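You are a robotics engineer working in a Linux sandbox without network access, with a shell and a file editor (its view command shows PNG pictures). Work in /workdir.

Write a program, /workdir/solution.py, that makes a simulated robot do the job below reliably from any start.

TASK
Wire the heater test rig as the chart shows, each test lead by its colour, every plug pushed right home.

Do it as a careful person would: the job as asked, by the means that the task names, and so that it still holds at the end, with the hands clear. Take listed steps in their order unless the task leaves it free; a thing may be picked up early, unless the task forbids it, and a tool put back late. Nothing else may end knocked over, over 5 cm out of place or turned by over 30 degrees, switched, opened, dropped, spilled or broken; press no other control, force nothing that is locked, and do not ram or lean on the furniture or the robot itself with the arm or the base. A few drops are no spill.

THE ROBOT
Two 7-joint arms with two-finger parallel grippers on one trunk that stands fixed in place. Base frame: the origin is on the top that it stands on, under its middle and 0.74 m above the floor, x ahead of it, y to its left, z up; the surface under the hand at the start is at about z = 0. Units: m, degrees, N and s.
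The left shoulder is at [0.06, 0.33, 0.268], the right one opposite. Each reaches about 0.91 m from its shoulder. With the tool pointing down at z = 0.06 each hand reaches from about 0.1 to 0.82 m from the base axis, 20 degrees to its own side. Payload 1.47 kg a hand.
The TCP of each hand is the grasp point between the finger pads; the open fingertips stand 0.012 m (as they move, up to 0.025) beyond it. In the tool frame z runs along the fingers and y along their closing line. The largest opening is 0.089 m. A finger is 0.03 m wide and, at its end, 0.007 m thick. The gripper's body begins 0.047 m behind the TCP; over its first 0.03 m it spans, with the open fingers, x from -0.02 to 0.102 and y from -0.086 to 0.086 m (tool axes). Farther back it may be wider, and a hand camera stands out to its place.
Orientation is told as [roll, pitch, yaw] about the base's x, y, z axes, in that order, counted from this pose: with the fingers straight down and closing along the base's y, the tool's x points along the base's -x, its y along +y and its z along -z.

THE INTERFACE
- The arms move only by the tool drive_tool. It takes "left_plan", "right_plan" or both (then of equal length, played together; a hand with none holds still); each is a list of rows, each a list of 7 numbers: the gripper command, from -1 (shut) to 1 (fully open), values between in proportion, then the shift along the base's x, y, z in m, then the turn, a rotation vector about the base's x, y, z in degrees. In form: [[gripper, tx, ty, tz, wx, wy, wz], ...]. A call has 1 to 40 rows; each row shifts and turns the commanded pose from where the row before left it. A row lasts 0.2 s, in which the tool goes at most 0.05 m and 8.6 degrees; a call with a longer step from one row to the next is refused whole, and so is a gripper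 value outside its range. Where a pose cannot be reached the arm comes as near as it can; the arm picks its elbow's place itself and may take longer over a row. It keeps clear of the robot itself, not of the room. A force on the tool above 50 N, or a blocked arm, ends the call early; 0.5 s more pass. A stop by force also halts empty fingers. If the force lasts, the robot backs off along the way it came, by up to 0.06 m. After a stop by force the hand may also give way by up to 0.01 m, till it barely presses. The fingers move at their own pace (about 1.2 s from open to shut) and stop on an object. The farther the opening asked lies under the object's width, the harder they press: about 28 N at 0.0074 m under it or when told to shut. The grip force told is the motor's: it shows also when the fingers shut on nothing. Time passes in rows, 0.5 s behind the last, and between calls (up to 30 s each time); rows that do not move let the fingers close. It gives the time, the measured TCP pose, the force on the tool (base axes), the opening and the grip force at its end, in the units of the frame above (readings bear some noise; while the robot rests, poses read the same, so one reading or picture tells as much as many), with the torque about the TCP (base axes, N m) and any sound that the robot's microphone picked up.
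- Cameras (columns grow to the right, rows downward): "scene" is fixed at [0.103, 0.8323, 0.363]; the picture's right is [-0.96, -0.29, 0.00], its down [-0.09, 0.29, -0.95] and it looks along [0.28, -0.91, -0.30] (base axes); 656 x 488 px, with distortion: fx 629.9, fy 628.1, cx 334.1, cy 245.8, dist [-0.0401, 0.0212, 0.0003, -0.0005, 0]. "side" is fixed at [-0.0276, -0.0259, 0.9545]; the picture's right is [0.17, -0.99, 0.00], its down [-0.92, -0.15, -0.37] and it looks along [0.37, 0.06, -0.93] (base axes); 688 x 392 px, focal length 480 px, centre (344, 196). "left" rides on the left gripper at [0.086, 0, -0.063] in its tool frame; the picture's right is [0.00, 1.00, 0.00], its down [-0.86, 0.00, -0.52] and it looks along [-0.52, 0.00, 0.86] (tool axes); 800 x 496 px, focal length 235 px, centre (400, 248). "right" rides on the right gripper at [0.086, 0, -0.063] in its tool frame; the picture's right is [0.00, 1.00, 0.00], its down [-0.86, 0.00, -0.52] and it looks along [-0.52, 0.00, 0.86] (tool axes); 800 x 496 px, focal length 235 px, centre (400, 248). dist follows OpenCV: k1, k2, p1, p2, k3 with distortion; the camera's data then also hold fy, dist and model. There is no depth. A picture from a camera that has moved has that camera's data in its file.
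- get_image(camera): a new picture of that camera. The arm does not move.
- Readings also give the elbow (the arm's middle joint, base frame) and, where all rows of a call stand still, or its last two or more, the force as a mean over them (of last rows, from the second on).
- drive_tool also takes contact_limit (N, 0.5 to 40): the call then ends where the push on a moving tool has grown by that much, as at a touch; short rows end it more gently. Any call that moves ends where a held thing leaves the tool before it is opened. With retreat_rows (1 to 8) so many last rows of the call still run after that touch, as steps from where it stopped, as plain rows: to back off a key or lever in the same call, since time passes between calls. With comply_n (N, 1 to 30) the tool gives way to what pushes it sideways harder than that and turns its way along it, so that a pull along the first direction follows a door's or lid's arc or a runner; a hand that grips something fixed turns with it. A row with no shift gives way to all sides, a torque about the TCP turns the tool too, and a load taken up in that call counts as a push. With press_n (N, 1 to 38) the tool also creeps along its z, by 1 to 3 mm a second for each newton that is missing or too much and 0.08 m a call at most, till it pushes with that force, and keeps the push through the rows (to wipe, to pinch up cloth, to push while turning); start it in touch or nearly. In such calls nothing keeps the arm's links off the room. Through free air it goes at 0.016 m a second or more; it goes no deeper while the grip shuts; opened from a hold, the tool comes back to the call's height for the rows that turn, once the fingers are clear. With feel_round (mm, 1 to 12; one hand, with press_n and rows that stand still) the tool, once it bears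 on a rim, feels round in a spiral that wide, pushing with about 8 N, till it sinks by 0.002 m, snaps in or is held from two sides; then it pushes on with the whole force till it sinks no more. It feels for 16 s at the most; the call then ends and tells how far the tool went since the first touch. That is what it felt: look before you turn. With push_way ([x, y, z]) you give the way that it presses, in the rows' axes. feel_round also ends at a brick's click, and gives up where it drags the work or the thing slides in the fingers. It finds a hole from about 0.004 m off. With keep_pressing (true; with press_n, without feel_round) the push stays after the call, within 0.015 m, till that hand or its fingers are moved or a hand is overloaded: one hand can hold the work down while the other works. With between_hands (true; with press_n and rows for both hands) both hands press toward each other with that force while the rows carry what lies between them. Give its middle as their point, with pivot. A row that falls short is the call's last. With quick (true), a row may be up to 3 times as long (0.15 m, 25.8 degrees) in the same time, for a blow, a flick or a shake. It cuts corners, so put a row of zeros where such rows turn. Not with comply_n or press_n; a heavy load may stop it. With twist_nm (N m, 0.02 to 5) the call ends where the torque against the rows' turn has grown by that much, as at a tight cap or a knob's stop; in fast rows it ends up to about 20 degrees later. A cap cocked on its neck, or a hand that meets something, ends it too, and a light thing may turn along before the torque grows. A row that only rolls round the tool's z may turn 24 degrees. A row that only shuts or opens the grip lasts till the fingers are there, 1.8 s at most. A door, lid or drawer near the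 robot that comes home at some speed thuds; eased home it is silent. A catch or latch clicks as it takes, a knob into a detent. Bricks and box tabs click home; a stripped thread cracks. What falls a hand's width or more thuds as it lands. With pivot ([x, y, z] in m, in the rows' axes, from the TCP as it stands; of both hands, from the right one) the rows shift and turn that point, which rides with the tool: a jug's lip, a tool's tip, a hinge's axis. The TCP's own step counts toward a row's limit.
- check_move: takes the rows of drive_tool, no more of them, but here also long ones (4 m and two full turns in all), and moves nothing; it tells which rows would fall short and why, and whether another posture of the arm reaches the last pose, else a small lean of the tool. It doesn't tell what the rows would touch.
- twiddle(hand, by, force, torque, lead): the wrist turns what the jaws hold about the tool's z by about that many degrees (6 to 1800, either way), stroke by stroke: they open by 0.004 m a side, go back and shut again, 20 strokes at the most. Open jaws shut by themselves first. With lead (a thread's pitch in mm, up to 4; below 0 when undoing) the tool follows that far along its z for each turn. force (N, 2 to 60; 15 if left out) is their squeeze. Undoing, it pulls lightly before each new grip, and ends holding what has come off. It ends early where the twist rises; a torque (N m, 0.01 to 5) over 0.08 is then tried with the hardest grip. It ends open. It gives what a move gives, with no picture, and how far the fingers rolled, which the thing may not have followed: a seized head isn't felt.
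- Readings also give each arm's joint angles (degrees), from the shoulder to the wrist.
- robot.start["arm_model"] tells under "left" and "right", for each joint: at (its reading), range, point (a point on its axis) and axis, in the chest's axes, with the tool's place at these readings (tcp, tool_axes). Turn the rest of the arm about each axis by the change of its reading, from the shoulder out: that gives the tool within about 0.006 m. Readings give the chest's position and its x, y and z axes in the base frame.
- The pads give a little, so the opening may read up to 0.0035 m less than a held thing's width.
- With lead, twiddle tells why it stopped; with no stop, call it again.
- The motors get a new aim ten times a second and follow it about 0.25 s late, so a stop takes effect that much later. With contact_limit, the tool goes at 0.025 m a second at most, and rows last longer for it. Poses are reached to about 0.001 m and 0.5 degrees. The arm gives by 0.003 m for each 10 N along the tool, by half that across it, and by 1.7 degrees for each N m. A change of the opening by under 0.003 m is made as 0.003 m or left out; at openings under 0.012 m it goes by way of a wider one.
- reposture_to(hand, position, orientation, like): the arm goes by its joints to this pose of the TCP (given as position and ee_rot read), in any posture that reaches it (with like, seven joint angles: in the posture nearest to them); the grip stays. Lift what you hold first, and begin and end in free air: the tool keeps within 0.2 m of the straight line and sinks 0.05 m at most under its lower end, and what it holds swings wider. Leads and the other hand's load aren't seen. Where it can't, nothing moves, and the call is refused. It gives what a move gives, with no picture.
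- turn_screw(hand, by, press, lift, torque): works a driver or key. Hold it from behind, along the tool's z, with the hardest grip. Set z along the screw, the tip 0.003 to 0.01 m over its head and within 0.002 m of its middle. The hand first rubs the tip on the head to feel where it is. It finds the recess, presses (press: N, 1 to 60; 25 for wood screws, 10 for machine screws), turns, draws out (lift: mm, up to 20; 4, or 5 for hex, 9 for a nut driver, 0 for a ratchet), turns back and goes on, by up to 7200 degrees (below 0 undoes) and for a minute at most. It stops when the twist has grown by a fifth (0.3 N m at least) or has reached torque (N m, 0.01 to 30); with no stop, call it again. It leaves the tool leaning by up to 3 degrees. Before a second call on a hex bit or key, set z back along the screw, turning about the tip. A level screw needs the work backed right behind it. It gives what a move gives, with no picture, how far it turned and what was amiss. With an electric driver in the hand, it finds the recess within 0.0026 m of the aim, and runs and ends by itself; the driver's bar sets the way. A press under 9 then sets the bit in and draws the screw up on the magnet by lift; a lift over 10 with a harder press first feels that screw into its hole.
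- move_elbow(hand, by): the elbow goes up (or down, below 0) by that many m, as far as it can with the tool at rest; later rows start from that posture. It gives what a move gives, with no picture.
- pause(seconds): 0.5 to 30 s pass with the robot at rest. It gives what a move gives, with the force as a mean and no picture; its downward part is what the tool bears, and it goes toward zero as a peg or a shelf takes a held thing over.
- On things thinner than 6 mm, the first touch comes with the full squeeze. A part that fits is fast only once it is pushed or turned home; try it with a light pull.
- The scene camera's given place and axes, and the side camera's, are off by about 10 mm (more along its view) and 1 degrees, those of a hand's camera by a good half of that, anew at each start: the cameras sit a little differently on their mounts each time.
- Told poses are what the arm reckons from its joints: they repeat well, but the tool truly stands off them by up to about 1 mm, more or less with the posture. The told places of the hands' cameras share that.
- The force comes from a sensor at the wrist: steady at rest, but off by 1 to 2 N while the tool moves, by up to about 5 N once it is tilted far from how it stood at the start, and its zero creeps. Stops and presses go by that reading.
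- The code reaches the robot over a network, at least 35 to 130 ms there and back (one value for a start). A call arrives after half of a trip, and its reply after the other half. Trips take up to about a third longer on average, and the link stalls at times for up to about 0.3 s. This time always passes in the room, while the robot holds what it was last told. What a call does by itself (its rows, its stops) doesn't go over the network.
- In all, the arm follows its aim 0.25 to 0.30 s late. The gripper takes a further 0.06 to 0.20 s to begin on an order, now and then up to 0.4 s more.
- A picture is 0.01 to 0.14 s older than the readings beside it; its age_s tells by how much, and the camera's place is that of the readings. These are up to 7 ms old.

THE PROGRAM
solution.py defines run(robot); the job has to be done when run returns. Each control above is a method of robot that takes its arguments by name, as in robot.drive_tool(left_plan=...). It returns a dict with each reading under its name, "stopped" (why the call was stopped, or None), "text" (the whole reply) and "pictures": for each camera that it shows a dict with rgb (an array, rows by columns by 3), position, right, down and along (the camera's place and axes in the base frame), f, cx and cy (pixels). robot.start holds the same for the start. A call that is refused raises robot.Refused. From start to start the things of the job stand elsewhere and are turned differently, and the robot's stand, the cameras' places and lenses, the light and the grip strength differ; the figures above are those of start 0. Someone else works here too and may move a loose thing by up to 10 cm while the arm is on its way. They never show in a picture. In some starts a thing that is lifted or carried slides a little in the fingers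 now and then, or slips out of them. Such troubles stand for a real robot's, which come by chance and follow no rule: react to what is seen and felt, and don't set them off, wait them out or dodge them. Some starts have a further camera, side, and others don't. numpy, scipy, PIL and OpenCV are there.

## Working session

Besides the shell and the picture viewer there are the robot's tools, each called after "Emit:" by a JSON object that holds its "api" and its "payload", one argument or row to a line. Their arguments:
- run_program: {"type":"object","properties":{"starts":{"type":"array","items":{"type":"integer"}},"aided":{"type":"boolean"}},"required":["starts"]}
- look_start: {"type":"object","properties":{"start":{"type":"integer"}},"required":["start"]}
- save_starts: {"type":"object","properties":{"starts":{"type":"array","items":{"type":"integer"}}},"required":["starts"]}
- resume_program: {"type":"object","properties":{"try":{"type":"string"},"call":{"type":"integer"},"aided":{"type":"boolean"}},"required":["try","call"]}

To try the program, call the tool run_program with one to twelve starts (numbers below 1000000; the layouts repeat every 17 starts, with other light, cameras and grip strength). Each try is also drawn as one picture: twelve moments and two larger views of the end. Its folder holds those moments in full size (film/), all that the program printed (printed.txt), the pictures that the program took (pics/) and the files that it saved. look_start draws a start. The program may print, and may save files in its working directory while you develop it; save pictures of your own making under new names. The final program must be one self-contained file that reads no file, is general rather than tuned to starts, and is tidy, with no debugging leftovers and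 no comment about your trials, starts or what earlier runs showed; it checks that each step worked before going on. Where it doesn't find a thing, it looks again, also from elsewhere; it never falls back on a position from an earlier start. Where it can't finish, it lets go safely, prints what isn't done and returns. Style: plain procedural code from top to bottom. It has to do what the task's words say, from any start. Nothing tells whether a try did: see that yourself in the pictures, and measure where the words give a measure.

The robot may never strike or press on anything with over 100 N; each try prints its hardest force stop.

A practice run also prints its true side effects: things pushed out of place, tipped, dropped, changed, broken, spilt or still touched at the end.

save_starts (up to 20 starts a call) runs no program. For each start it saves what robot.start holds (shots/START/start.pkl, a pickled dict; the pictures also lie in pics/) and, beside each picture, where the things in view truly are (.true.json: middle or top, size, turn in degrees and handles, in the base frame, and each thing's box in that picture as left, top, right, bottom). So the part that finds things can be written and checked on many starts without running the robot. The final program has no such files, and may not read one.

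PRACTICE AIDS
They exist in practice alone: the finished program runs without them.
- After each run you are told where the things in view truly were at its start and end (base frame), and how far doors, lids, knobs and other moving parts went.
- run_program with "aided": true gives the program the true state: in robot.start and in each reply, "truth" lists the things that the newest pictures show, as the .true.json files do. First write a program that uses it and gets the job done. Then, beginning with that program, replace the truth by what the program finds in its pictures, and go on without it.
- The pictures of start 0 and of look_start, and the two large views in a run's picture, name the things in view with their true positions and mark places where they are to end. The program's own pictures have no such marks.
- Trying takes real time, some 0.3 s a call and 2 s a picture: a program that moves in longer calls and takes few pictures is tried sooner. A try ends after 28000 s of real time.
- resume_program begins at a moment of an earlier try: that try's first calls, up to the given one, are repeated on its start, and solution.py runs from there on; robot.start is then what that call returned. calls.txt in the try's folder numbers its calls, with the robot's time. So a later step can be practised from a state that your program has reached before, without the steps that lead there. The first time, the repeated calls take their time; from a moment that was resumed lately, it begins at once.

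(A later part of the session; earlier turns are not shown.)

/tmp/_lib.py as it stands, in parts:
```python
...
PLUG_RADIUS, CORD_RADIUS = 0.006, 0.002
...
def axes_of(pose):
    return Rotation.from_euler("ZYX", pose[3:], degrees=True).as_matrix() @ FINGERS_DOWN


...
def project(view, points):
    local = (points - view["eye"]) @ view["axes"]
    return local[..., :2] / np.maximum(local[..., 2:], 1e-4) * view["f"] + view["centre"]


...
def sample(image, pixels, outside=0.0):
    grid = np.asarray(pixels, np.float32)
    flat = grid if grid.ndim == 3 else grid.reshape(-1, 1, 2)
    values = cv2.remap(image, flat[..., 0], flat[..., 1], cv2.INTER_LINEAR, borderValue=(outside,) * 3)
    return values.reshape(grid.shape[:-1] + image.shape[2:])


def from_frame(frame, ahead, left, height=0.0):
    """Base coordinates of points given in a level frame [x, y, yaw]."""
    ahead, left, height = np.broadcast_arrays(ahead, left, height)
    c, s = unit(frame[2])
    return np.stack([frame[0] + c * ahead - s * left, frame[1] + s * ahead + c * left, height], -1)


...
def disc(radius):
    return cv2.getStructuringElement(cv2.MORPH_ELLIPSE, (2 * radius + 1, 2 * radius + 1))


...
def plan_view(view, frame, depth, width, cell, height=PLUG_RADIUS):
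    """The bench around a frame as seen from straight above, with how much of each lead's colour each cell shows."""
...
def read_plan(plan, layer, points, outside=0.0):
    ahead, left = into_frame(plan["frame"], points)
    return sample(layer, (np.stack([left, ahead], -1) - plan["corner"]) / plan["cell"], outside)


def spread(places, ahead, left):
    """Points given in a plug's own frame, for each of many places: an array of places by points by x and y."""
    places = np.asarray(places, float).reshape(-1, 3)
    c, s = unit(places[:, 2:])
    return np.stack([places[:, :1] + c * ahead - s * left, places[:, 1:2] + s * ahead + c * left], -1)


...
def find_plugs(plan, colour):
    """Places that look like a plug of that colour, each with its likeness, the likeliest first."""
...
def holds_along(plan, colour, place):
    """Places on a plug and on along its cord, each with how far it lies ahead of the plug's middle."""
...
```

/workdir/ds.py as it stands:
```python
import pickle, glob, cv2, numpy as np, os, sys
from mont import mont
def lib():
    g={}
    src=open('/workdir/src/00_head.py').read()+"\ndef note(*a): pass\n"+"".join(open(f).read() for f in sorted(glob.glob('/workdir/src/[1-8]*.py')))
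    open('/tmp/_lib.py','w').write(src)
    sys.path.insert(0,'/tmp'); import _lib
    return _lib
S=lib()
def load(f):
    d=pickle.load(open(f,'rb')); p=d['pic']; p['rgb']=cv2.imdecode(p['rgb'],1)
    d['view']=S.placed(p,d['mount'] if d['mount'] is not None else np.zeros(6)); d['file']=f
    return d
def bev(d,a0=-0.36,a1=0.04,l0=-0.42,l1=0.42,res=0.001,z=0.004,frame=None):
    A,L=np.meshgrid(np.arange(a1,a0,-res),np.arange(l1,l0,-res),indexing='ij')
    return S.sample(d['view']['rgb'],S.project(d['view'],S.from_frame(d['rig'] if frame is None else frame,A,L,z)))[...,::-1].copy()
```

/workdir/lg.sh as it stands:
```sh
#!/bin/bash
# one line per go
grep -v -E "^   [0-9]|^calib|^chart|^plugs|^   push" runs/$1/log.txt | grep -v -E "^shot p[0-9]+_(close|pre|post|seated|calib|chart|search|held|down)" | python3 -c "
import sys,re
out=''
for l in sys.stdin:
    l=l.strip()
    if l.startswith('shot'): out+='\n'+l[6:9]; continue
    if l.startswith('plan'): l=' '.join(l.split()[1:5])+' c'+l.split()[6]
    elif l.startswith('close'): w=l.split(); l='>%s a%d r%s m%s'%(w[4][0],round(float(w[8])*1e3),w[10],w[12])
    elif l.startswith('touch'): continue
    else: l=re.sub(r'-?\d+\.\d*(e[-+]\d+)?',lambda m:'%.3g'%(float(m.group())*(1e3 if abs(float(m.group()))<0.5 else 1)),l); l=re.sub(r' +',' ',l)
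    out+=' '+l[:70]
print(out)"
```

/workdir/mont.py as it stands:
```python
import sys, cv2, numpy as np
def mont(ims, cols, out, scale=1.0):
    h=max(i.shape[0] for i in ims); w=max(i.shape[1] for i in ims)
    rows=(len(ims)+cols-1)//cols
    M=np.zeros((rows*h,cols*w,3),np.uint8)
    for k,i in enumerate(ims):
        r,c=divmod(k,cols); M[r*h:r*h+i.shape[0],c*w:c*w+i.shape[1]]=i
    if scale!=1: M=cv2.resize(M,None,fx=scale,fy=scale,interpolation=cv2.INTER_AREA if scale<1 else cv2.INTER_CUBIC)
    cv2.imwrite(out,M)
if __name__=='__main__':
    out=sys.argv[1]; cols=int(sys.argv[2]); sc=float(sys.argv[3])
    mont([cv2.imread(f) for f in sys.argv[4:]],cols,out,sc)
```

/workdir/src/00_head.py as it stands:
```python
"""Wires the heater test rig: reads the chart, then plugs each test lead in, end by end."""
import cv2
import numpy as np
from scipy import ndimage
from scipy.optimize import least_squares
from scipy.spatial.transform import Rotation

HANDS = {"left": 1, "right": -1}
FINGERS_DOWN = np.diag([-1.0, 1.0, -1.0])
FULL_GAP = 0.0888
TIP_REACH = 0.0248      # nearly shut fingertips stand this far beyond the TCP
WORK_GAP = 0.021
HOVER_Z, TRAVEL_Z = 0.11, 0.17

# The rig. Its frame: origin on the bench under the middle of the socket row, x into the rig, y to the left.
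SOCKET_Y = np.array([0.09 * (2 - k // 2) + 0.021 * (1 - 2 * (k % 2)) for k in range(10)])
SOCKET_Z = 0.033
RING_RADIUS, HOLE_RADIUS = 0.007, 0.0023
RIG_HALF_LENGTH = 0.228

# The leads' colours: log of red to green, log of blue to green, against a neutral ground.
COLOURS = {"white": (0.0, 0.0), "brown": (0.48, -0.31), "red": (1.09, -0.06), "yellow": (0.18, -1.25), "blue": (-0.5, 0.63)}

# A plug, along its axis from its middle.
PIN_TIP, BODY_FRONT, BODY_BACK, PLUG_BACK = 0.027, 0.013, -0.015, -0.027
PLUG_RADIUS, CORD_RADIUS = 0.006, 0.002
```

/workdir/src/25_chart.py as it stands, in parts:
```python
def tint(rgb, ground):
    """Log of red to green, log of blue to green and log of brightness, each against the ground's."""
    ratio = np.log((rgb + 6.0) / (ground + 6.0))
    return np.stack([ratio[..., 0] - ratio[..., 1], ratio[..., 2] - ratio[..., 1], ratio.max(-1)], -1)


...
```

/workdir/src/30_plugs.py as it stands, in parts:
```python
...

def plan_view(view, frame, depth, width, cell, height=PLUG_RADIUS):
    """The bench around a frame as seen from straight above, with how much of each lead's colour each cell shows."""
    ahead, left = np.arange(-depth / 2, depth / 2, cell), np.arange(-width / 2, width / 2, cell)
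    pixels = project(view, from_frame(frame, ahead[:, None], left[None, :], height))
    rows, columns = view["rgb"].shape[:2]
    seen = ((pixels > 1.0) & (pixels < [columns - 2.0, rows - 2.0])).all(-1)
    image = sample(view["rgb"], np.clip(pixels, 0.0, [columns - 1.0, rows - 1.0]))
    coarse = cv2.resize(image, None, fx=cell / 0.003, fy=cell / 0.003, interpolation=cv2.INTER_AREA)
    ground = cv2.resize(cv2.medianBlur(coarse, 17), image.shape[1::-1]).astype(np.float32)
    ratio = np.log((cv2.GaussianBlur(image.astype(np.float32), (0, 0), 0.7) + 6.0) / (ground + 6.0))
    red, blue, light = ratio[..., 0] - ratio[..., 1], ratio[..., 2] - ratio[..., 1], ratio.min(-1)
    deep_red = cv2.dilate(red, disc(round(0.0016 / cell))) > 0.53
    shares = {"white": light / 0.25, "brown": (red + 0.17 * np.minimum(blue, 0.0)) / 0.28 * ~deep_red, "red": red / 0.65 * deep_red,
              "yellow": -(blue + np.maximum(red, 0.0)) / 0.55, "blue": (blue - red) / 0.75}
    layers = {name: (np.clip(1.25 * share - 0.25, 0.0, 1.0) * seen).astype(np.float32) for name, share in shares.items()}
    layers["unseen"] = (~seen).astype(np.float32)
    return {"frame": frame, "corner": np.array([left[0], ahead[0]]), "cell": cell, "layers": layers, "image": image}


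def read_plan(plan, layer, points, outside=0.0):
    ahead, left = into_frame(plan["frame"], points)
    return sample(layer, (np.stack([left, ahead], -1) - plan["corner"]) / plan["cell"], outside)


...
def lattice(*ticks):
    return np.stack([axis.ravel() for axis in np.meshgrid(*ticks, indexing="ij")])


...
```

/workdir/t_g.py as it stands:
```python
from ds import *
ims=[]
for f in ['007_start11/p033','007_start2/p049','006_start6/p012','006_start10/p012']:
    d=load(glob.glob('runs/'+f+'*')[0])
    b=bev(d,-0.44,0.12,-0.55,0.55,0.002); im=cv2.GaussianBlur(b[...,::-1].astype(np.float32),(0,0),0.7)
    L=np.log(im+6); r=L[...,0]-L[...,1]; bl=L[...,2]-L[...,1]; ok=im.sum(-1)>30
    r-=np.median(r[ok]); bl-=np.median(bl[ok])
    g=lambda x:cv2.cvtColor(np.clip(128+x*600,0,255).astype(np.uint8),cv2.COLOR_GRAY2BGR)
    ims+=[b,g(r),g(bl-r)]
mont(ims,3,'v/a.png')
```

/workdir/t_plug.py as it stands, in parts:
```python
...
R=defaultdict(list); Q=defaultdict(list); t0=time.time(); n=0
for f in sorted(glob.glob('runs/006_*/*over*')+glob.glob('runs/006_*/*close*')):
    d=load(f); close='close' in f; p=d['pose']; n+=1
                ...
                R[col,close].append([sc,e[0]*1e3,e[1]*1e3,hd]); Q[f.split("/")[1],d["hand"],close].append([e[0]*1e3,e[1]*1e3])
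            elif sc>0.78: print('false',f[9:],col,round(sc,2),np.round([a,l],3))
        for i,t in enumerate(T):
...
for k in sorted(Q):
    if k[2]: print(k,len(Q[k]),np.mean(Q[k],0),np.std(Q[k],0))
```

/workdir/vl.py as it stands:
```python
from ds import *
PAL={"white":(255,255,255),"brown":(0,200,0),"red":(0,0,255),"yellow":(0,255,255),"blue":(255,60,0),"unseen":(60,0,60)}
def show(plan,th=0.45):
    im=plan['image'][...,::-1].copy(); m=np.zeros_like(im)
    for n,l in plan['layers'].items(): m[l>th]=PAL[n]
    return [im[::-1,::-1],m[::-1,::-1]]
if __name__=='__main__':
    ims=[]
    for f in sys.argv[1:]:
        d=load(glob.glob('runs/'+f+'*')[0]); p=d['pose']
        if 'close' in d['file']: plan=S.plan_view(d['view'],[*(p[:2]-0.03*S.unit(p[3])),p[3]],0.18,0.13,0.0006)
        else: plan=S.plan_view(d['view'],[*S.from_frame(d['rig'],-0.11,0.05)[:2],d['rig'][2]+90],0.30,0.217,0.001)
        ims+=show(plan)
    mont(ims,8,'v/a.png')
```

View /workdir/v/a.png

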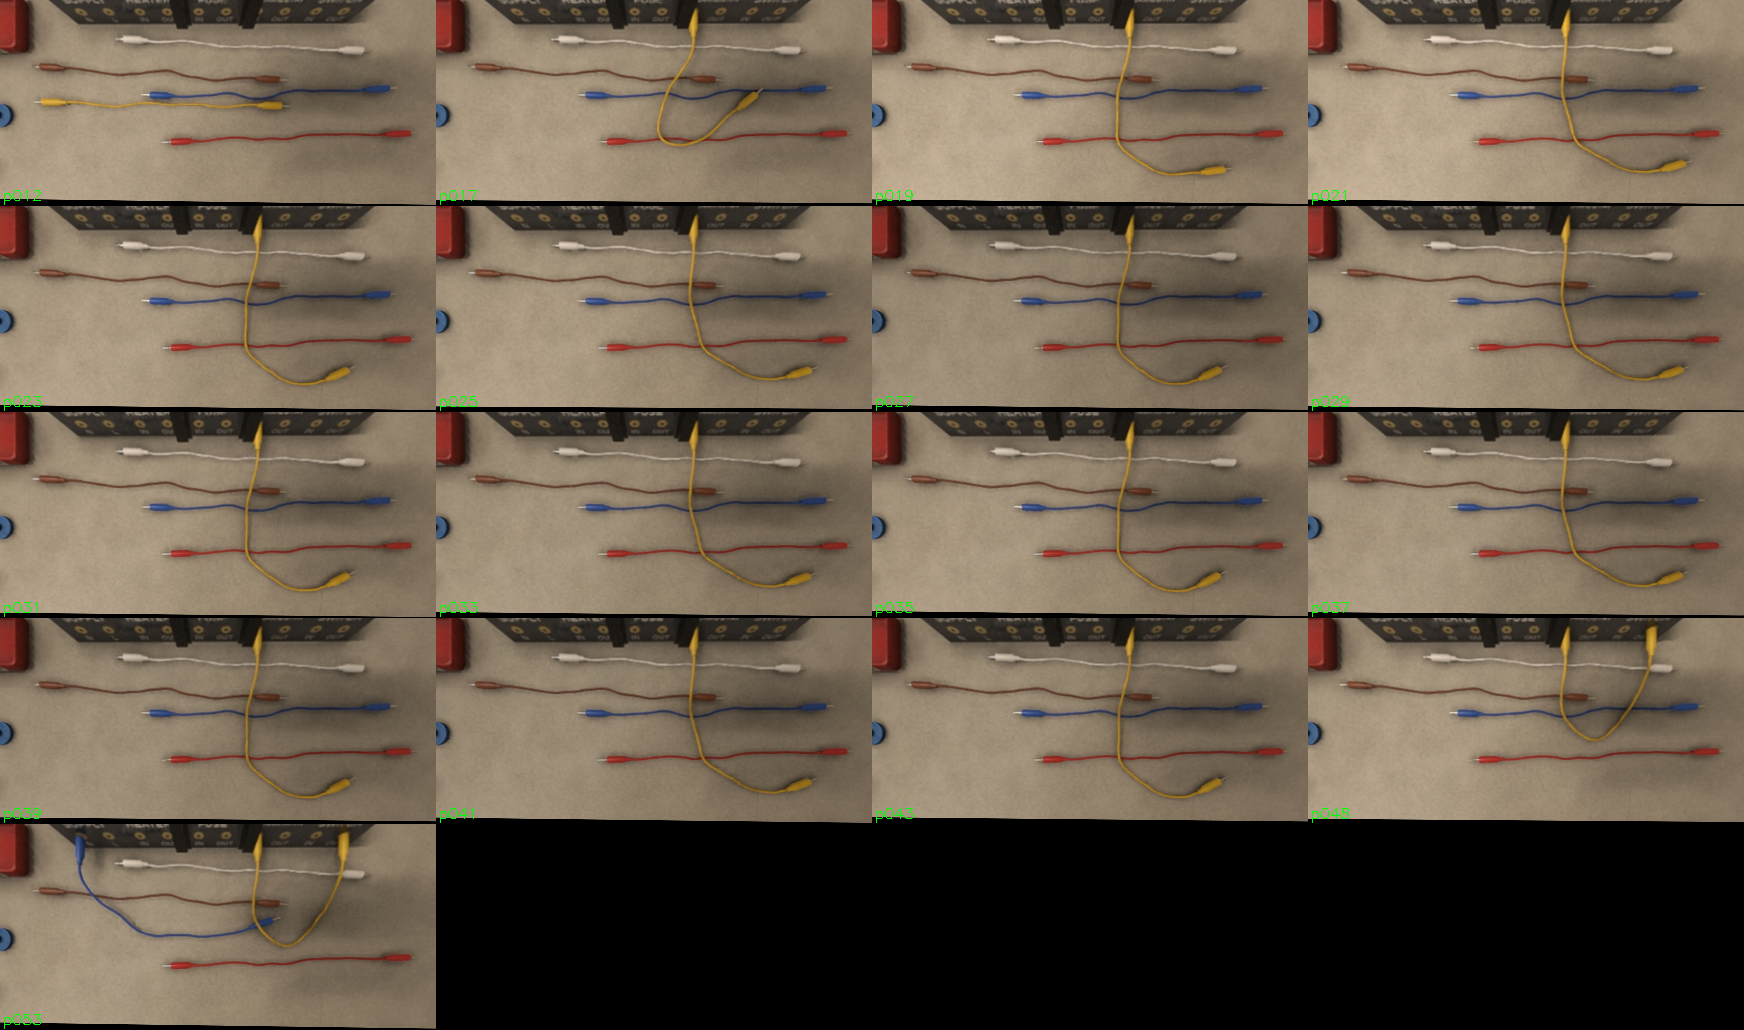

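```bash
cd /workdir && sed -i "s#006_start6/p012#006_start6/p007#; s#006_start10/p012#006_start10/p019#" t_g.py && python3 t_g.py && echo ok
```

```text
ok
```

View /workdir/v/a.png

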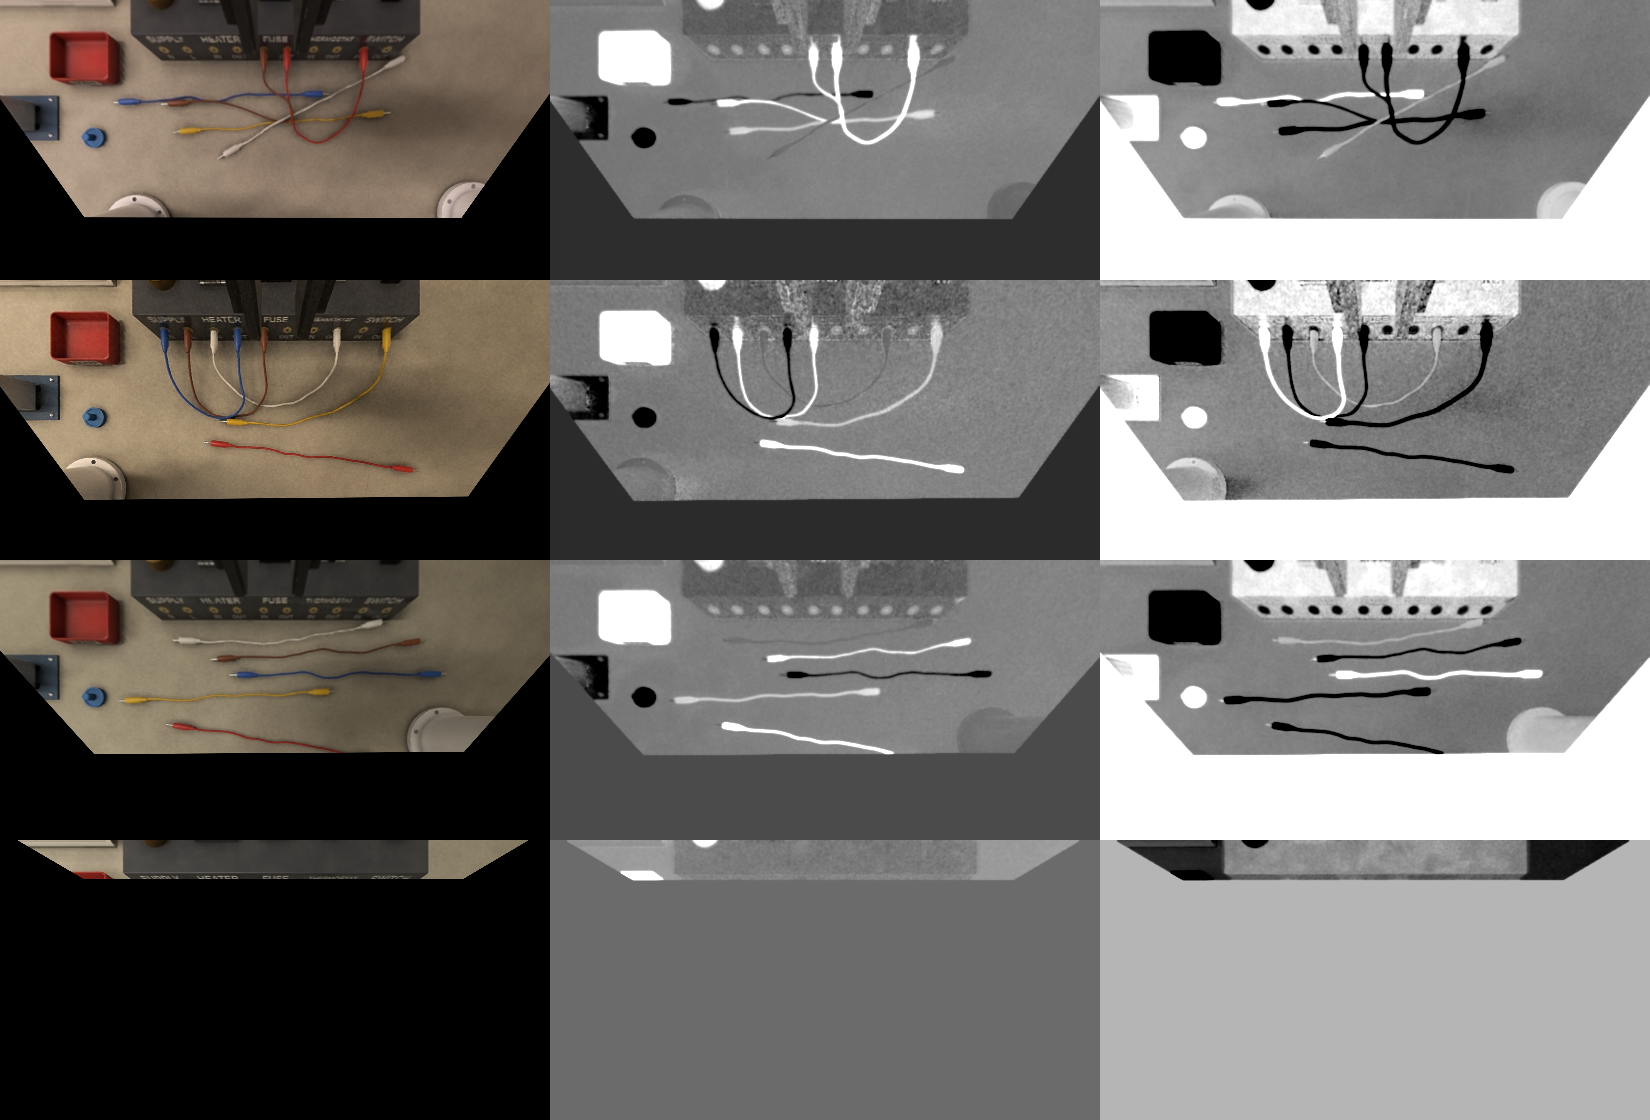

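```bash
cd /workdir && cat > t_g.py <<'EOF'
from ds import *
from collections import defaultdict
R=defaultdict(list)
for f in sorted(glob.glob('runs/006_*/*over*')+glob.glob('runs/007_*/p012_over*')+glob.glob('runs/006_*/*close*')):
    d=load(f); close='close' in f
    plan=S.plan_view(d['view'],[*S.from_frame(d['rig'],-0.15,0)[:2],d['rig'][2]],0.3,0.7,0.001)
    L=np.log(cv2.GaussianBlur(plan['image'].astype(np.float32),(0,0),0.7)+6); ok=plan['layers']['unseen']<0.5
    r=L[...,0]-L[...,1]; b=L[...,2]-L[...,1]; r-=np.median(r[ok]); b-=np.median(b[ok])
    for col in ([f.split('_')[-1][:-4]] if close else S.COLOURS):
        for pl,sc in S.find_plugs(plan,col)[:2]:
            if sc<0.87 or (close and np.linalg.norm(pl[:2]-d['pose'][:2])>0.03): continue
            H=S.holds_along(plan,col,pl)
            for al,sp in H:
                if not(-0.012<al<0.008 or -0.12<al<-0.04): continue
                pts=S.spread(sp,0.0,np.arange(-2,3)*0.001*(al<-0.03))[0]
                rr,bb=S.read_plan(plan,r,pts),S.read_plan(plan,b,pts); k=np.hypot(rr,bb).argmax()
                R[col,close,al<-0.03].append([rr[k],bb[k],np.degrees(np.arctan2(bb[k],rr[k])),bb[k]-rr[k]])
np.set_printoptions(precision=2,suppress=True,linewidth=200)
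for k in sorted(R): print(k,len(R[k]),*np.percentile(R[k],[3,50,97],axis=0).T)
EOF
python3 t_g.py
```

```text
('blue', False, np.False_) 312 [-0.54 -0.43 -0.26] [0.52 0.64 0.7 ] [116.14 123.76 127.76] [0.78 1.07 1.23]
('blue', False, np.True_) 624 [-0.34 -0.24 -0.12] [0.41 0.52 0.6 ] [106.55 114.59 121.38] [0.53 0.76 0.92]
('blue', True, np.False_) 52 [-0.51 -0.32 -0.23] [0.51 0.57 0.7 ] [114.87 118.85 126.32] [0.74 0.89 1.21]
('blue', True, np.True_) 104 [-0.53 -0.46 -0.39] [0.61 0.65 0.69] [121.58 125.31 129.13] [1.01 1.1  1.2 ]
('brown', False, np.False_) 308 [0.26 0.39 0.46] [-0.28 -0.18 -0.03] [-32.88 -23.83  -5.9 ] [-0.73 -0.57 -0.29]
('brown', False, np.True_) 616 [0.21 0.29 0.37] [-0.24 -0.14 -0.08] [-37.14 -26.83 -17.25] [-0.6  -0.43 -0.3 ]
('brown', True, np.False_) 52 [0.25 0.32 0.44] [-0.27 -0.1  -0.03] [-32.36 -17.07  -6.13] [-0.69 -0.42 -0.28]
('brown', True, np.True_) 104 [0.37 0.42 0.48] [-0.33 -0.24 -0.17] [-35.67 -30.12 -24.06] [-0.8  -0.66 -0.56]
('red', False, np.False_) 300 [0.61 0.83 1.06] [-0.02  0.05  0.08] [-0.86  3.45  7.09] [-1.06 -0.79 -0.54]
('red', False, np.True_) 600 [0.58 0.84 0.96] [-0.12 -0.02  0.02] [-11.59  -1.07   1.35] [-0.98 -0.85 -0.65]
('red', True, np.False_) 36 [0.66 0.79 1.06] [-0.    0.04  0.07] [-0.24  2.65  6.44] [-1.05 -0.74 -0.58]
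('red', True, np.True_) 72 [0.9  0.97 1.07] [-0.08 -0.02  0.02] [-4.15 -0.99  1.17] [-1.14 -0.98 -0.9 ]
('white', False, np.False_) 328 [-0.04 -0.03 -0.02] [0.05 0.07 0.08] [106.89 115.16 124.12] [0.08 0.1  0.12]
('white', False, np.True_) 656 [-0.04 -0.03 -0.01] [0.05 0.06 0.08] [103.81 114.91 125.07] [0.07 0.09 0.12]
('white', True, np.False_) 52 [-0.04 -0.03 -0.02] [0.05 0.06 0.08] [105.55 114.51 124.96] [0.07 0.09 0.11]
('white', True, np.True_) 104 [-0.04 -0.03 -0.01] [0.04 0.06 0.08] [103.2  115.   123.54] [0.06 0.09 0.11]
('yellow', False, np.False_) 324 [0.12 0.14 0.18] [-1.19 -0.78 -0.61] [-82.34 -80.1  -78.36] [-1.37 -0.92 -0.73]
('yellow', False, np.True_) 648 [0.12 0.14 0.16] [-0.82 -0.68 -0.54] [-80.29 -78.48 -76.08] [-0.97 -0.82 -0.67]
('yellow', True, np.False_) 36 [0.14 0.16 0.17] [-1.2  -1.07 -0.66] [-82.35 -81.46 -77.33] [-1.37 -1.24 -0.79]
('yellow', True, np.True_) 72 [0.15 0.16 0.18] [-1.21 -0.99 -0.88] [-81.91 -80.68 -79.84] [-1.38 -1.15 -1.03]
```

```bash
cd /workdir && ./lg.sh 007_start0 | cut -c1-150; cat > t_pre.py <<'EOF'
from ds import *
ims=[]
for f in sorted(glob.glob('runs/007_start0/*pre*'))+sorted(glob.glob('runs/007_start11/*pre*'))+sorted(glob.glob('runs/007_start15/*pre*')):
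    d=load(f); b=cv2.resize(d['view']['rgb'][150:300,365:435,::-1],None,fx=2.6,fy=2.6,interpolation=cv2.INTER_CUBIC).copy(); cv2.putText(b,os.path.basename(f)[:4],(2,20),0,0.5,(0,255,0),1); ims.append(b)
mont(ims,9,'v/a.png')
EOF
python3 t_pre.py
```

```text
012 brown 1 left direct c0.00 >d a-8 r0 m0.00 took 11.6 0 depth 14.9 off [0.2 0 ] depth 17.8 off [-0 -2.2] seated 1 [ 0.889 -1.6]
017 brown 4 right direct c0.00 >r a-24 r0 m0.00 >r a-24 r0 m0.00 took 11.6 0 lay down [-103 -96 266]
020 brown 4 right direct c0.00 >d a-12 r0 m0.08 took 11.6 0.3 depth 16.6 off [0 0.2] depth 18.2 off [ 0.3 -0.9] seated 4 [ 0.862 -0.9]
025 blue 0 left direct c0.00 >d a-8 r0 m0.00 took 11.6 0.4 depth 16.5 off [0.3 0.1] depth 17.9 off [ 0.1 -1.9] seated 0 [ 0.915 -0 ]
030 blue 3 right direct c0.00 >d a-8 r0 m0.08 took 11.6 0 depth 13 off [0.3 0.6] depth 17.1 off [0.5 0 ] seated 3 [ 0.913 -0.5]
035 white 7 right direct c0.00 >d a-8 r0 m0.00 took 11.6 4.4 lay down [-90 -152 268]
037 white 7 right direct c0.00 >d a-8 r0 m0.00 took 11.6 0 depth 16.7 off [0 0.2] depth 18.6 off [-0.1 -1.7] seated 7 [ 0.964 -1.4]
042 white 2 left relay c3.60 >r a-38 r0 m0.00 took 0 5.7
044 white 2 left relay c4.00 >r a-58 r0 m0.00 took 3.2 1 lay down [-99 67 65.6]
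046 white 2 left direct c0.00 >d a-8 r0 m0.00 took 12.4 0 depth 8.4 off [-0.2 3.9] depth 12.2 off [-0 1.2] seated 2 [0.921 6.4]
051 yellow 9 right direct c0.00 >d a-8 r0 m0.00 took 11.6 0 depth 13.6 off [-0.1 0.7] depth 18.1 off [-0.3 -0.7] seated 9 [ 0.908 -4.3]
056 yellow 6 left relay c4.72 >r a-98 r0 m0.00 took 3.6 0.3 lay down [-189 -59 81.7]
058 yellow 6 left direct c0.00 >d a-8 r0 m0.00 took 11.6 0 depth 16.9 off [0 0.1] depth 18.4 off [-0.2 -1.8] seated 6 [ 0.915 -3.9]
063 red 8 right direct c0.15 >d a-8 r0 m0.00 took 11.6 0.3 depth 12 off [-0.5 0.6] depth 17.9 off [-0.5 -1.3] seated 8 [ 0.917 -2.2]
068 red 5 left direct c0.32 >d a-8 r0 m0.00 took 11.6 0 depth 16 off [-0.3 0.1] depth 18 off [-0.3 -1.7] seated 5 [ 0.911 -1.9]
073
```

View /workdir/v/a.png

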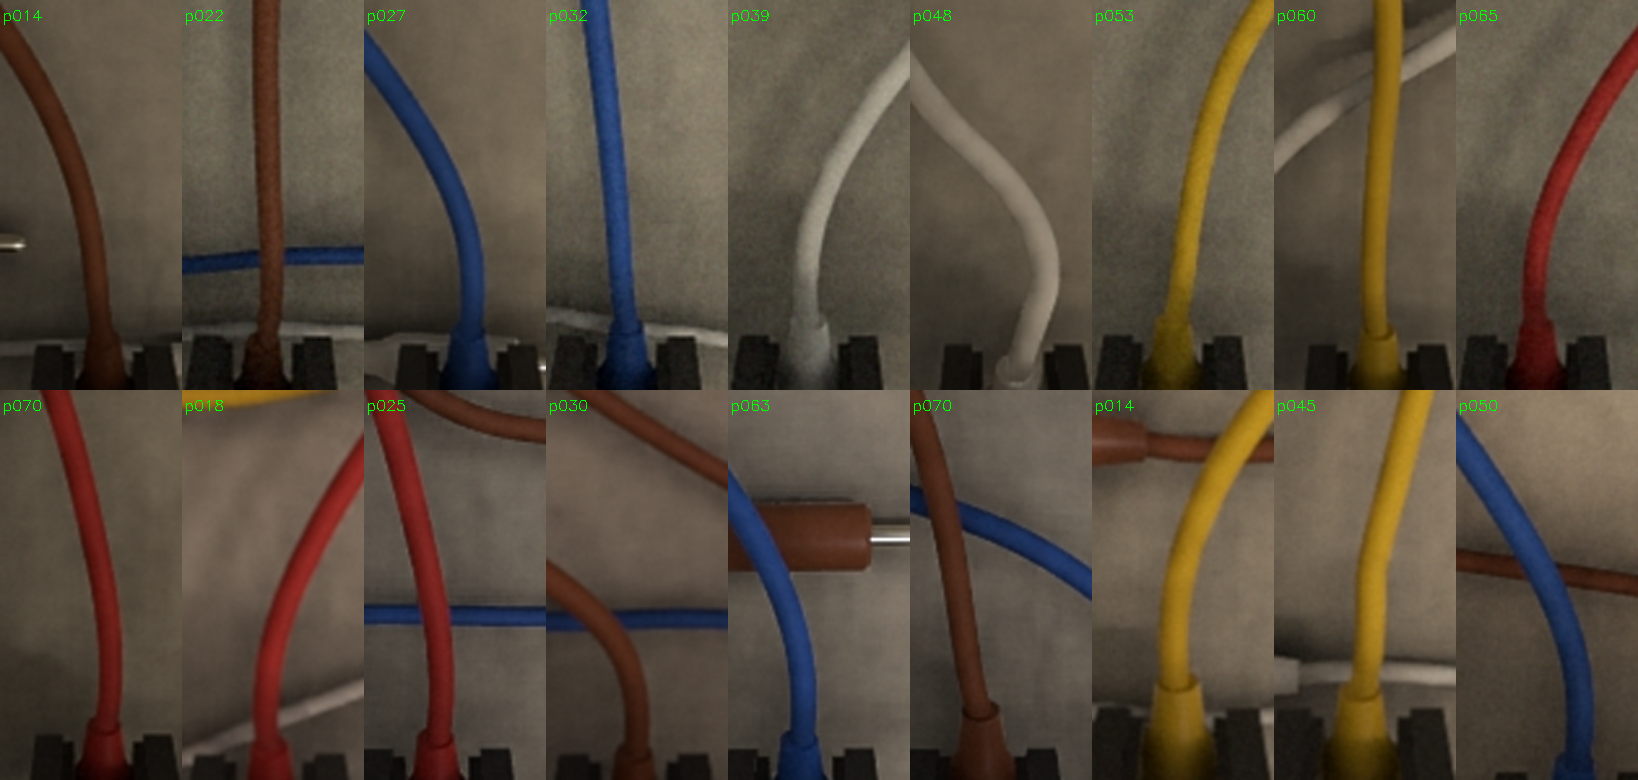

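```bash
cd /workdir && cat > t_pre.py <<'EOF'
from ds import *
ims=[]
for f in sorted(glob.glob('runs/007_start0/*pre*'))+sorted(glob.glob('runs/007_start11/*pre*'))+sorted(glob.glob('runs/007_start15/*pre*')):
    d=load(f); p=d['pose']
    px=S.project(d['view'],p[:3]+np.array([[-(a+0.008),0,0.0192] for a in (-0.027,0.013,0.027)])@S.axes_of(p).T)
    u,v=np.round(px[1]).astype(int); s=3.6
    b=cv2.resize((255*(d['view']['rgb'][v-75:v+35,u-25:u+25,::-1]/255.)**0.6).astype(np.uint8),None,fx=s,fy=s,interpolation=cv2.INTER_CUBIC).copy(); cv2.putText(b,os.path.basename(f)[:4],(2,20),0,0.5,(0,255,0),1); ims.append(b)
    for q in px:
        y=int((q[1]-v+75.5)*s); cv2.line(b,(20,y),(50,y),(0,255,0),1)
mont(ims,9,'v/a.png')
EOF
python3 t_pre.py
```

```text
(no output)
```

View /workdir/v/a.png

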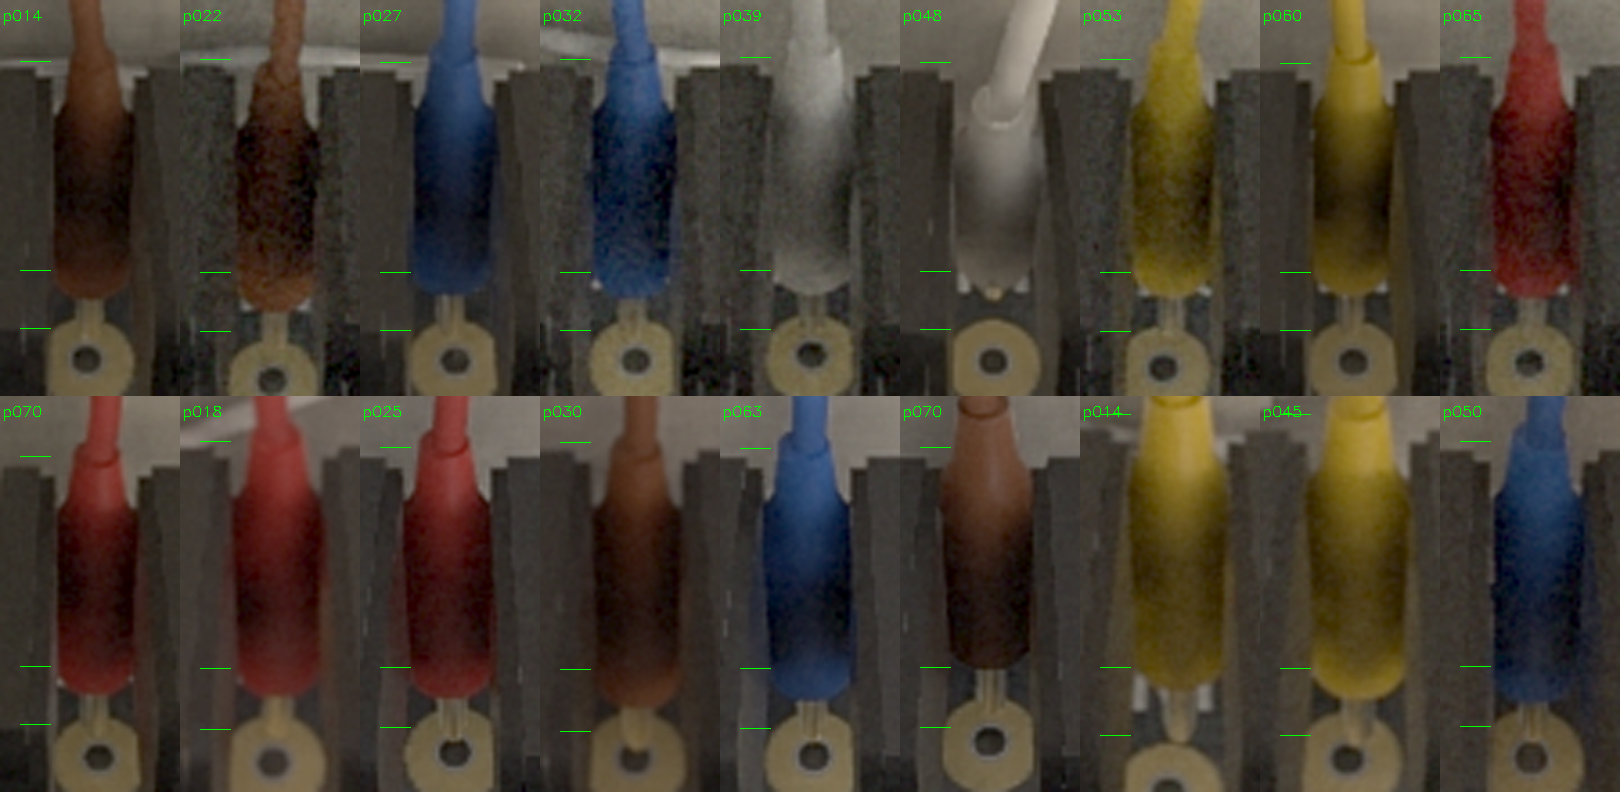

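```bash
cd /workdir && for s in 0 2 3 8 11 15; do grep -E "snap|thud|click|^seated" runs/007_start$s/log.txt | grep -v "   push" | sed -E 's/.*(snap|thud|click).*/\1/; s/seated ([0-9]) \[ *([0-9.]{4})[0-9e+-]* +([^]]*)\]/s\1 \3;/' | tr '\n' ' '; echo; done; grep -h snap runs/007_start0/log.txt | head -2 | cut -c150-400; grep -A14 "^close brown 1" runs/007_start0/log.txt | cut -c1-125 | head -16
```

```text
snap s1 -0.0016; snap s4 -0.0009; snap s0 -0.    ; snap s3 -5.000e-04; snap s7 -0.0014; s2 0.0064; snap s9 -0.0043; snap s6 -0.0039; snap s8 -0.0022; snap s5 -0.0019; 
snap s7 -2.000e-04; s2 0.0027; snap s1 -0.001 ; snap s4 -0.0009; snap s3 -2.000e-04; snap s0 -3.00e-04; snap s9 -0.0041; snap s6 -0.0062; snap s5 -0.0018; 
snap s7 -9.000e-04; snap s2 -0.001 ; snap s5 -0.0018; snap s8 -0.0024; snap s0 8.000e-04; snap s3 0.    ; snap s9 -0.0042; snap s6 -0.005 ; snap s4 -0.0012; 
snap s5 -0.0019; 
snap s8 -0.0021; snap s5 -0.0018; snap s4 -0.0012; snap s0 -5.000e-04; s1 0.0024; 
snap s6 -0.0061; snap s9 -0.0043; s0 0.002 ; 
: 20.0, 'push_way': [0.9911032668176892, -0.13309513328181571, 0.0], 'feel_round': 4.0} snap stopped in row 4 (left hand): it sank and bears again, or is held from two sides; the commanded pose is now th
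, or is held from two sides; the commanded pose is now the measured one']
close brown 1 left direct cost 0.00 along -0.008 roll 0 mess 0.00 [ 0.3439  0.2205 83.665 ] 84
   63.1 l 3 [0.3435, 0.2123, 0.0645] [0.2, 0.1, 83.5] F [0.1, -0.1, 0.2] gap 0.0208 el [0.03, 0.29, 0.56] q [-12, -15, 38, 16
   65.9 l 11 [0.3431, 0.2119, 0.0256] [0.1, 0.1, 83.5] F [0.1, 0.1, 0.4] gap 0.0208 el [0.09, 0.3, 0.56] q [-17, -4, 41, 162,
   67.1 l 1 [0.3436, 0.2117, 0.0254] [0.0, 0.0, 83.5] F [1.8, -0.5, 2.6] gap 0.0116 el [0.09, 0.3, 0.56] q [-17, -4, 41, 162,
took 0.0116 0.0
   68.7 l 5 [0.3425, 0.212, 0.0918] [0.2, 0.1, 83.5] F [0.1, 0.0, -0.1] gap 0.0116 el [-0.0, 0.28, 0.56] q [-12, -22, 38, 160
   71.9 l 13 [0.3566, 0.1807, 0.0921] [-0.1, -0.2, -7.7] F [0.3, 0.1, -0.1] gap 0.0116 el [0.04, 0.31, 0.56] q [4, -14, 23, 1
   74.6 l 11 [0.3817, 0.1782, 0.0515] [-0.1, -0.2, -7.5] F [0.1, 0.0, -0.1] gap 0.0116 el [0.1, 0.31, 0.56] q [2, -1, 24, 152
shot p014_pre.pkl
   77.5 l 6 [0.392, 0.1756, 0.0518] [0.4, 0.1, -7.5] F [-1.0, 0.4, -0.3] gap 0.0116 el [0.11, 0.31, 0.56] q [1, 1, 24, 150, -
   touch 0.002
   80.7 l 4 [0.4048, 0.1745, 0.0522] [0.7, 1.8, -7.4] F [-1.1, 0.2, -0.4] gap 0.0116 el [0.13, 0.31, 0.56] q [1, 4, 23, 146, 
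   push ['the left tool went since the first touch: [0.0101, -0.0014, 0.0004]', 'heard: snap', 'stopped in row 4 (left hand):
   depth 0.0149 off [0.0002 0.    ]
   82.0 l 4 [0.4077, 0.1739, 0.05] [1.0, 4.0, -7.7] F [-30.0, 3.4, 11.0] gap 0.0116 el [0.14, 0.31, 0.55] q [1, 6, 23, 144, -
```

```bash
cd /workdir && cp -r src src_v1 && python3 - <<'EOF'
import re
p='src/30_plugs.py'; s=open(p).read()
a=s.index('def plan_view'); b=s.index('def read_plan')
s=s[:a]+'''def bench_colour(view, rig):
    """The colour of the bare bench in front of the rig, as this picture shows it."""
    points = from_frame(rig, *lattice(np.arange(-0.3, -0.02, 0.005), np.arange(-0.4, 0.4, 0.005)))
    shades = sample(view["rgb"], project(view, points)).astype(np.float32)
    shades = shades[shades.min(1) > 20.0] + 6.0
    return np.median(shades / shades[:, 1:2], 0) * np.median(shades[:, 1]) - 6.0


def plan_view(view, rig, frame, depth, width, cell, height=PLUG_RADIUS):
    """The bench around a frame as seen from straight above, with how much of each lead's colour each cell shows."""
    ahead, left = np.arange(-depth / 2, depth / 2, cell), np.arange(-width / 2, width / 2, cell)
    pixels = project(view, from_frame(frame, ahead[:, None], left[None, :], height))
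    rows, columns = view["rgb"].shape[:2]
    seen = ((pixels > 1.0) & (pixels < [columns - 2.0, rows - 2.0])).all(-1)
    image = sample(view["rgb"], np.clip(pixels, 0.0, [columns - 1.0, rows - 1.0]))
    red, blue, light = cv2.split(tint(cv2.GaussianBlur(image.astype(np.float32), (0, 0), 0.7), bench_colour(view, rig)))
    cool = cv2.GaussianBlur(blue - red, (0, 0), 0.0012 / cell)
    bare = ((np.abs(cool) < 0.045) & (light > -1.0)).astype(np.float32)
    shade, weight = (cv2.GaussianBlur(layer, (0, 0), 0.012 / cell) for layer in (light * bare, bare))
    pale = cv2.dilate(np.where(cool < 0.22, cool, 0.0) * (light * weight > shade + 0.1 * weight), disc(round(0.002 / cell)))
    deep_red = cv2.dilate(red + 2.0 * np.minimum(blue, 0.0), disc(round(0.0016 / cell))) > 0.38
    shares = {"white": (light - shade / (weight + 1e-4) + blue) / 0.25 * (pale > 0.04) * (np.abs(cool) < 0.22),
              "brown": (red + 0.17 * np.minimum(blue, 0.0)) / 0.28 * ~deep_red, "red": red / 0.65 * deep_red,
              "yellow": -(blue + np.maximum(red, 0.0)) / 0.55, "blue": (blue - red) / 0.75}
    layers = {name: (np.clip(1.25 * share - 0.25, 0.0, 1.0) * seen).astype(np.float32) for name, share in shares.items()}
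    layers["unseen"] = (~seen).astype(np.float32)
    return {"frame": frame, "corner": np.array([left[0], ahead[0]]), "cell": cell, "layers": layers, "image": image}


'''+s[b:]
open(p,'w').write(s)
p='src/25_chart.py'; s=open(p).read()
s=s.replace('"""Log of red to green, log of blue to green and log of brightness, each against the ground\'s."""','"""Logs of red to green, of blue to green and of green itself, each against the ground\'s."""').replace('ratio.max(-1)]','ratio[..., 1]]')
open(p,'w').write(s)
for p in ('vl.py','t_plug.py'):
    s=open(p).read().replace("S.plan_view(d['view'],","S.plan_view(d['view'],d['rig'],"); 
    s=s.replace("glob.glob('runs/006_*/*over*')+glob.glob('runs/006_*/*close*')","glob.glob('runs/%s/*over*'%sys.argv[1])+glob.glob('runs/%s/*close*'%sys.argv[1])").replace("elif sc>0.78:","elif sc>0.66 and min(np.linalg.norm(pl[:2]-[0.06,y]) for y in (-.33,.33))>0.075:")
    s=s.replace("    if k[2]: print","    if 0: print")
    open(p,'w').write(s)
EOF
python3 t_plug.py '006_*' | cut -c1-170; python3 vl.py 007_start11/p034 007_start11/p015 007_start11/p033 007_start0/p018 007_start0/p043 007_start0/p057 007_start2/p049 007_start2/p013
```

```text
missed start0/p007_over.pkl red [-0.221  0.249]
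missed start0/p007_over.pkl red [-0.252 -0.128]
missed start0/p008_over.pkl red [-0.221  0.249]
missed start0/p008_over.pkl red [-0.252 -0.128]
missed start0/p019_over.pkl red [-0.223  0.248]
missed start0/p019_over.pkl red [-0.25  -0.129]
missed start0/p020_over.pkl red [-0.223  0.248]
missed start0/p020_over.pkl red [-0.25  -0.129]
false start0/p020_over.pkl blue 0.67 [-0.142  0.348]
missed start1/p007_over.pkl red [-0.18   0.276]
missed start1/p007_over.pkl red [-0.225 -0.097]
missed start1/p008_over.pkl red [-0.18   0.276]
missed start1/p008_over.pkl red [-0.225 -0.097]
missed start1/p018_over.pkl red [-0.179  0.277]
missed start1/p018_over.pkl red [-0.224 -0.097]
missed start1/p019_over.pkl red [-0.179  0.277]
missed start1/p019_over.pkl red [-0.224 -0.097]
false start1/p019_over.pkl yellow 0.75 [-0.223  0.258]
missed start1/p019_over.pkl yellow [-0.226  0.28 ]
missed start10/p007_over.pkl white [-0.042  0.156]
missed start10/p007_over.pkl white [-0.049 -0.222]
missed start10/p007_over.pkl red [-0.151  0.228]
missed start10/p007_over.pkl red [-0.192 -0.147]
false start10/p008_over.pkl white 0.9 [-0.041  0.145]
missed start10/p008_over.pkl white [-0.042  0.156]
missed start10/p008_over.pkl red [-0.151  0.228]
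missed start10/p008_over.pkl red [-0.192 -0.147]
missed start10/p020_over.pkl white [-0.043  0.156]
missed start10/p020_over.pkl white [-0.049 -0.223]
missed start10/p020_over.pkl red [-0.151  0.228]
missed start10/p020_over.pkl red [-0.192 -0.147]
missed start10/p021_over.pkl white [-0.043  0.156]
missed start10/p021_over.pkl white [-0.049 -0.223]
missed start10/p021_over.pkl red [-0.151  0.228]
missed start10/p021_over.pkl red [-0.192 -0.147]
missed start11/p007_over.pkl red [-0.242  0.244]
missed start11/p007_over.pkl red [-0.198 -0.132]
missed start11/p008_over.pkl red [-0.242  0.244]
missed start11/p008_over.pkl red [-0.198 -0.132]
false start11/p018_over.pkl white 0.7 [-0.035 -0.15 ]
missed start11/p018_over.pkl red [-0.245  0.242]
missed start11/p018_over.pkl red [-0.198 -0.133]
false start11/p019_over.pkl white 0.69 [-0.034 -0.149]
false start11/p019_over.pkl white 0.67 [-0.034 -0.111]
missed start11/p019_over.pkl red [-0.245  0.242]
missed start11/p019_over.pkl red [-0.198 -0.133]
false start15/p006_over.pkl white 0.67 [-0.033  0.049]
missed start15/p006_over.pkl red [-0.201  0.059]
missed start15/p006_over.pkl red [-0.188 -0.319]
missed start15/p018_over.pkl red [-0.202  0.058]
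missed start15/p018_over.pkl red [-0.189 -0.32 ]
missed start15/p019_over.pkl red [-0.202  0.058]
missed start15/p019_over.pkl red [-0.189 -0.32 ]
missed start16/p007_over.pkl red [-0.21   0.207]
missed start16/p007_over.pkl red [-0.269 -0.166]
missed start16/p008_over.pkl red [-0.21   0.207]
missed start16/p008_over.pkl red [-0.269 -0.166]
missed start16/p018_over.pkl red [-0.209  0.208]
missed start16/p018_over.pkl red [-0.268 -0.165]
missed start16/p019_over.pkl red [-0.209  0.208]
missed start16/p019_over.pkl red [-0.268 -0.165]
missed start6/p007_over.pkl white [-0.042  0.177]
missed start6/p007_over.pkl white [-0.01  -0.198]
missed start6/p007_over.pkl red [-0.212  0.191]
missed start6/p007_over.pkl red [-0.275 -0.182]
missed start6/p008_over.pkl red [-0.212  0.191]
missed start6/p008_over.pkl red [-0.275 -0.182]
missed start6/p018_over.pkl white [-0.043  0.177]
missed start6/p018_over.pkl white [-0.01  -0.198]
missed start6/p018_over.pkl red [-0.212  0.191]
missed start6/p018_over.pkl red [-0.275 -0.182]
missed start6/p019_over.pkl white [-0.043  0.177]
missed start6/p019_over.pkl white [-0.01  -0.198]
missed start6/p019_over.pkl red [-0.212  0.191]
missed start6/p019_over.pkl red [-0.275 -0.182]
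missed start7/p007_over.pkl white [-0.029  0.162]
missed start7/p007_over.pkl white [-0.044 -0.216]
missed start7/p007_over.pkl red [-0.213  0.12 ]
missed start7/p007_over.pkl red [-0.249 -0.256]
missed start7/p008_over.pkl red [-0.213  0.12 ]
missed start7/p008_over.pkl red [-0.249 -0.256]
missed start7/p019_over.pkl red [-0.214  0.12 ]
missed start7/p019_over.pkl red [-0.251 -0.256]
missed start7/p020_over.pkl white [-0.03   0.161]
missed start7/p020_over.pkl white [-0.046 -0.217]
missed start7/p020_over.pkl red [-0.214  0.12 ]
missed start7/p020_over.pkl red [-0.251 -0.256]
false start7/p020_over.pkl blue 0.72 [-0.15   0.341]
missed start8/p007_over.pkl white [-0.037  0.096]
missed start8/p007_over.pkl white [-0.038 -0.281]
missed start8/p007_over.pkl red [-0.088  0.23 ]
missed start8/p007_over.pkl red [-0.035 -0.141]
missed start8/p008_over.pkl white [-0.037  0.096]
missed start8/p008_over.pkl white [-0.038 -0.281]
missed start8/p008_over.pkl red [-0.088  0.23 ]
missed start8/p008_over.pkl red [-0.035 -0.141]
missed start8/p019_over.pkl white [-0.037  0.097]
missed start8/p019_over.pkl white [-0.038 -0.281]
missed start8/p019_over.pkl red [-0.088  0.231]
missed start8/p019_over.pkl red [-0.035 -0.14 ]
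missed start8/p020_over.pkl white [-0.037  0.097]
missed start8/p020_over.pkl white [-0.038 -0.281]
missed start8/p020_over.pkl red [-0.088  0.231]
missed start8/p020_over.pkl red [-0.035 -0.14 ]
('blue', False) 70 [0.93 0.95 0.97 0.98] [-4.58 -1.99  0.9   4.06] [-4.81 -2.55  0.13  3.34] [-7.07 -6.1  -1.37 10.87]
('blue', True) 14 [0.98 0.98 0.98 0.98] [-2.75 -1.44  0.32  1.46] [-1.78 -0.96  0.14  1.9 ] [-4.28 -3.24 -0.55 11.1 ]
('brown', False) 70 [0.84 0.91 0.97 0.98] [-3.7  -1.84  1.04  3.87] [-3.43 -2.03  0.35  3.06] [-8.18 -6.91 -0.21  4.67]
('brown', True) 14 [0.92 0.95 0.97 0.98] [-1.13 -0.75  0.41  1.36] [-1.2  -1.04  0.07  2.03] [-6.65 -3.34 -0.42  5.12]
('red', True) 9 [0.97 0.97 0.98 0.98] [-1.14 -0.78  0.25  1.43] [-0.24 -0.18  0.2   2.14] [-3.4  -2.6   0.37  0.98]
('white', False) 45 [0.91 0.94 0.96 0.98] [-3.36 -2.61  0.05  4.1 ] [-4.99 -3.66 -0.21  3.37] [-9.19 -2.87  1.87  9.56]
('white', True) 17 [0.88 0.92 0.96 0.98] [-2.59 -1.54  0.06  1.48] [-2.81 -1.58 -0.28  1.28] [-6.68 -2.99  0.41  8.56]
('yellow', False) 69 [0.95 0.96 0.98 0.99] [-2.72 -1.57  1.    3.58] [-3.33 -1.97 -0.02  2.36] [-3.41 -1.84 -0.49  1.07]
('yellow', True) 9 [0.98 0.98 0.98 0.98] [-0.89 -0.71 -0.11  1.31] [-0.93 -0.93  0.32  1.63] [-1.39 -1.32 -0.71  1.18]
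0.35199125932187453
```

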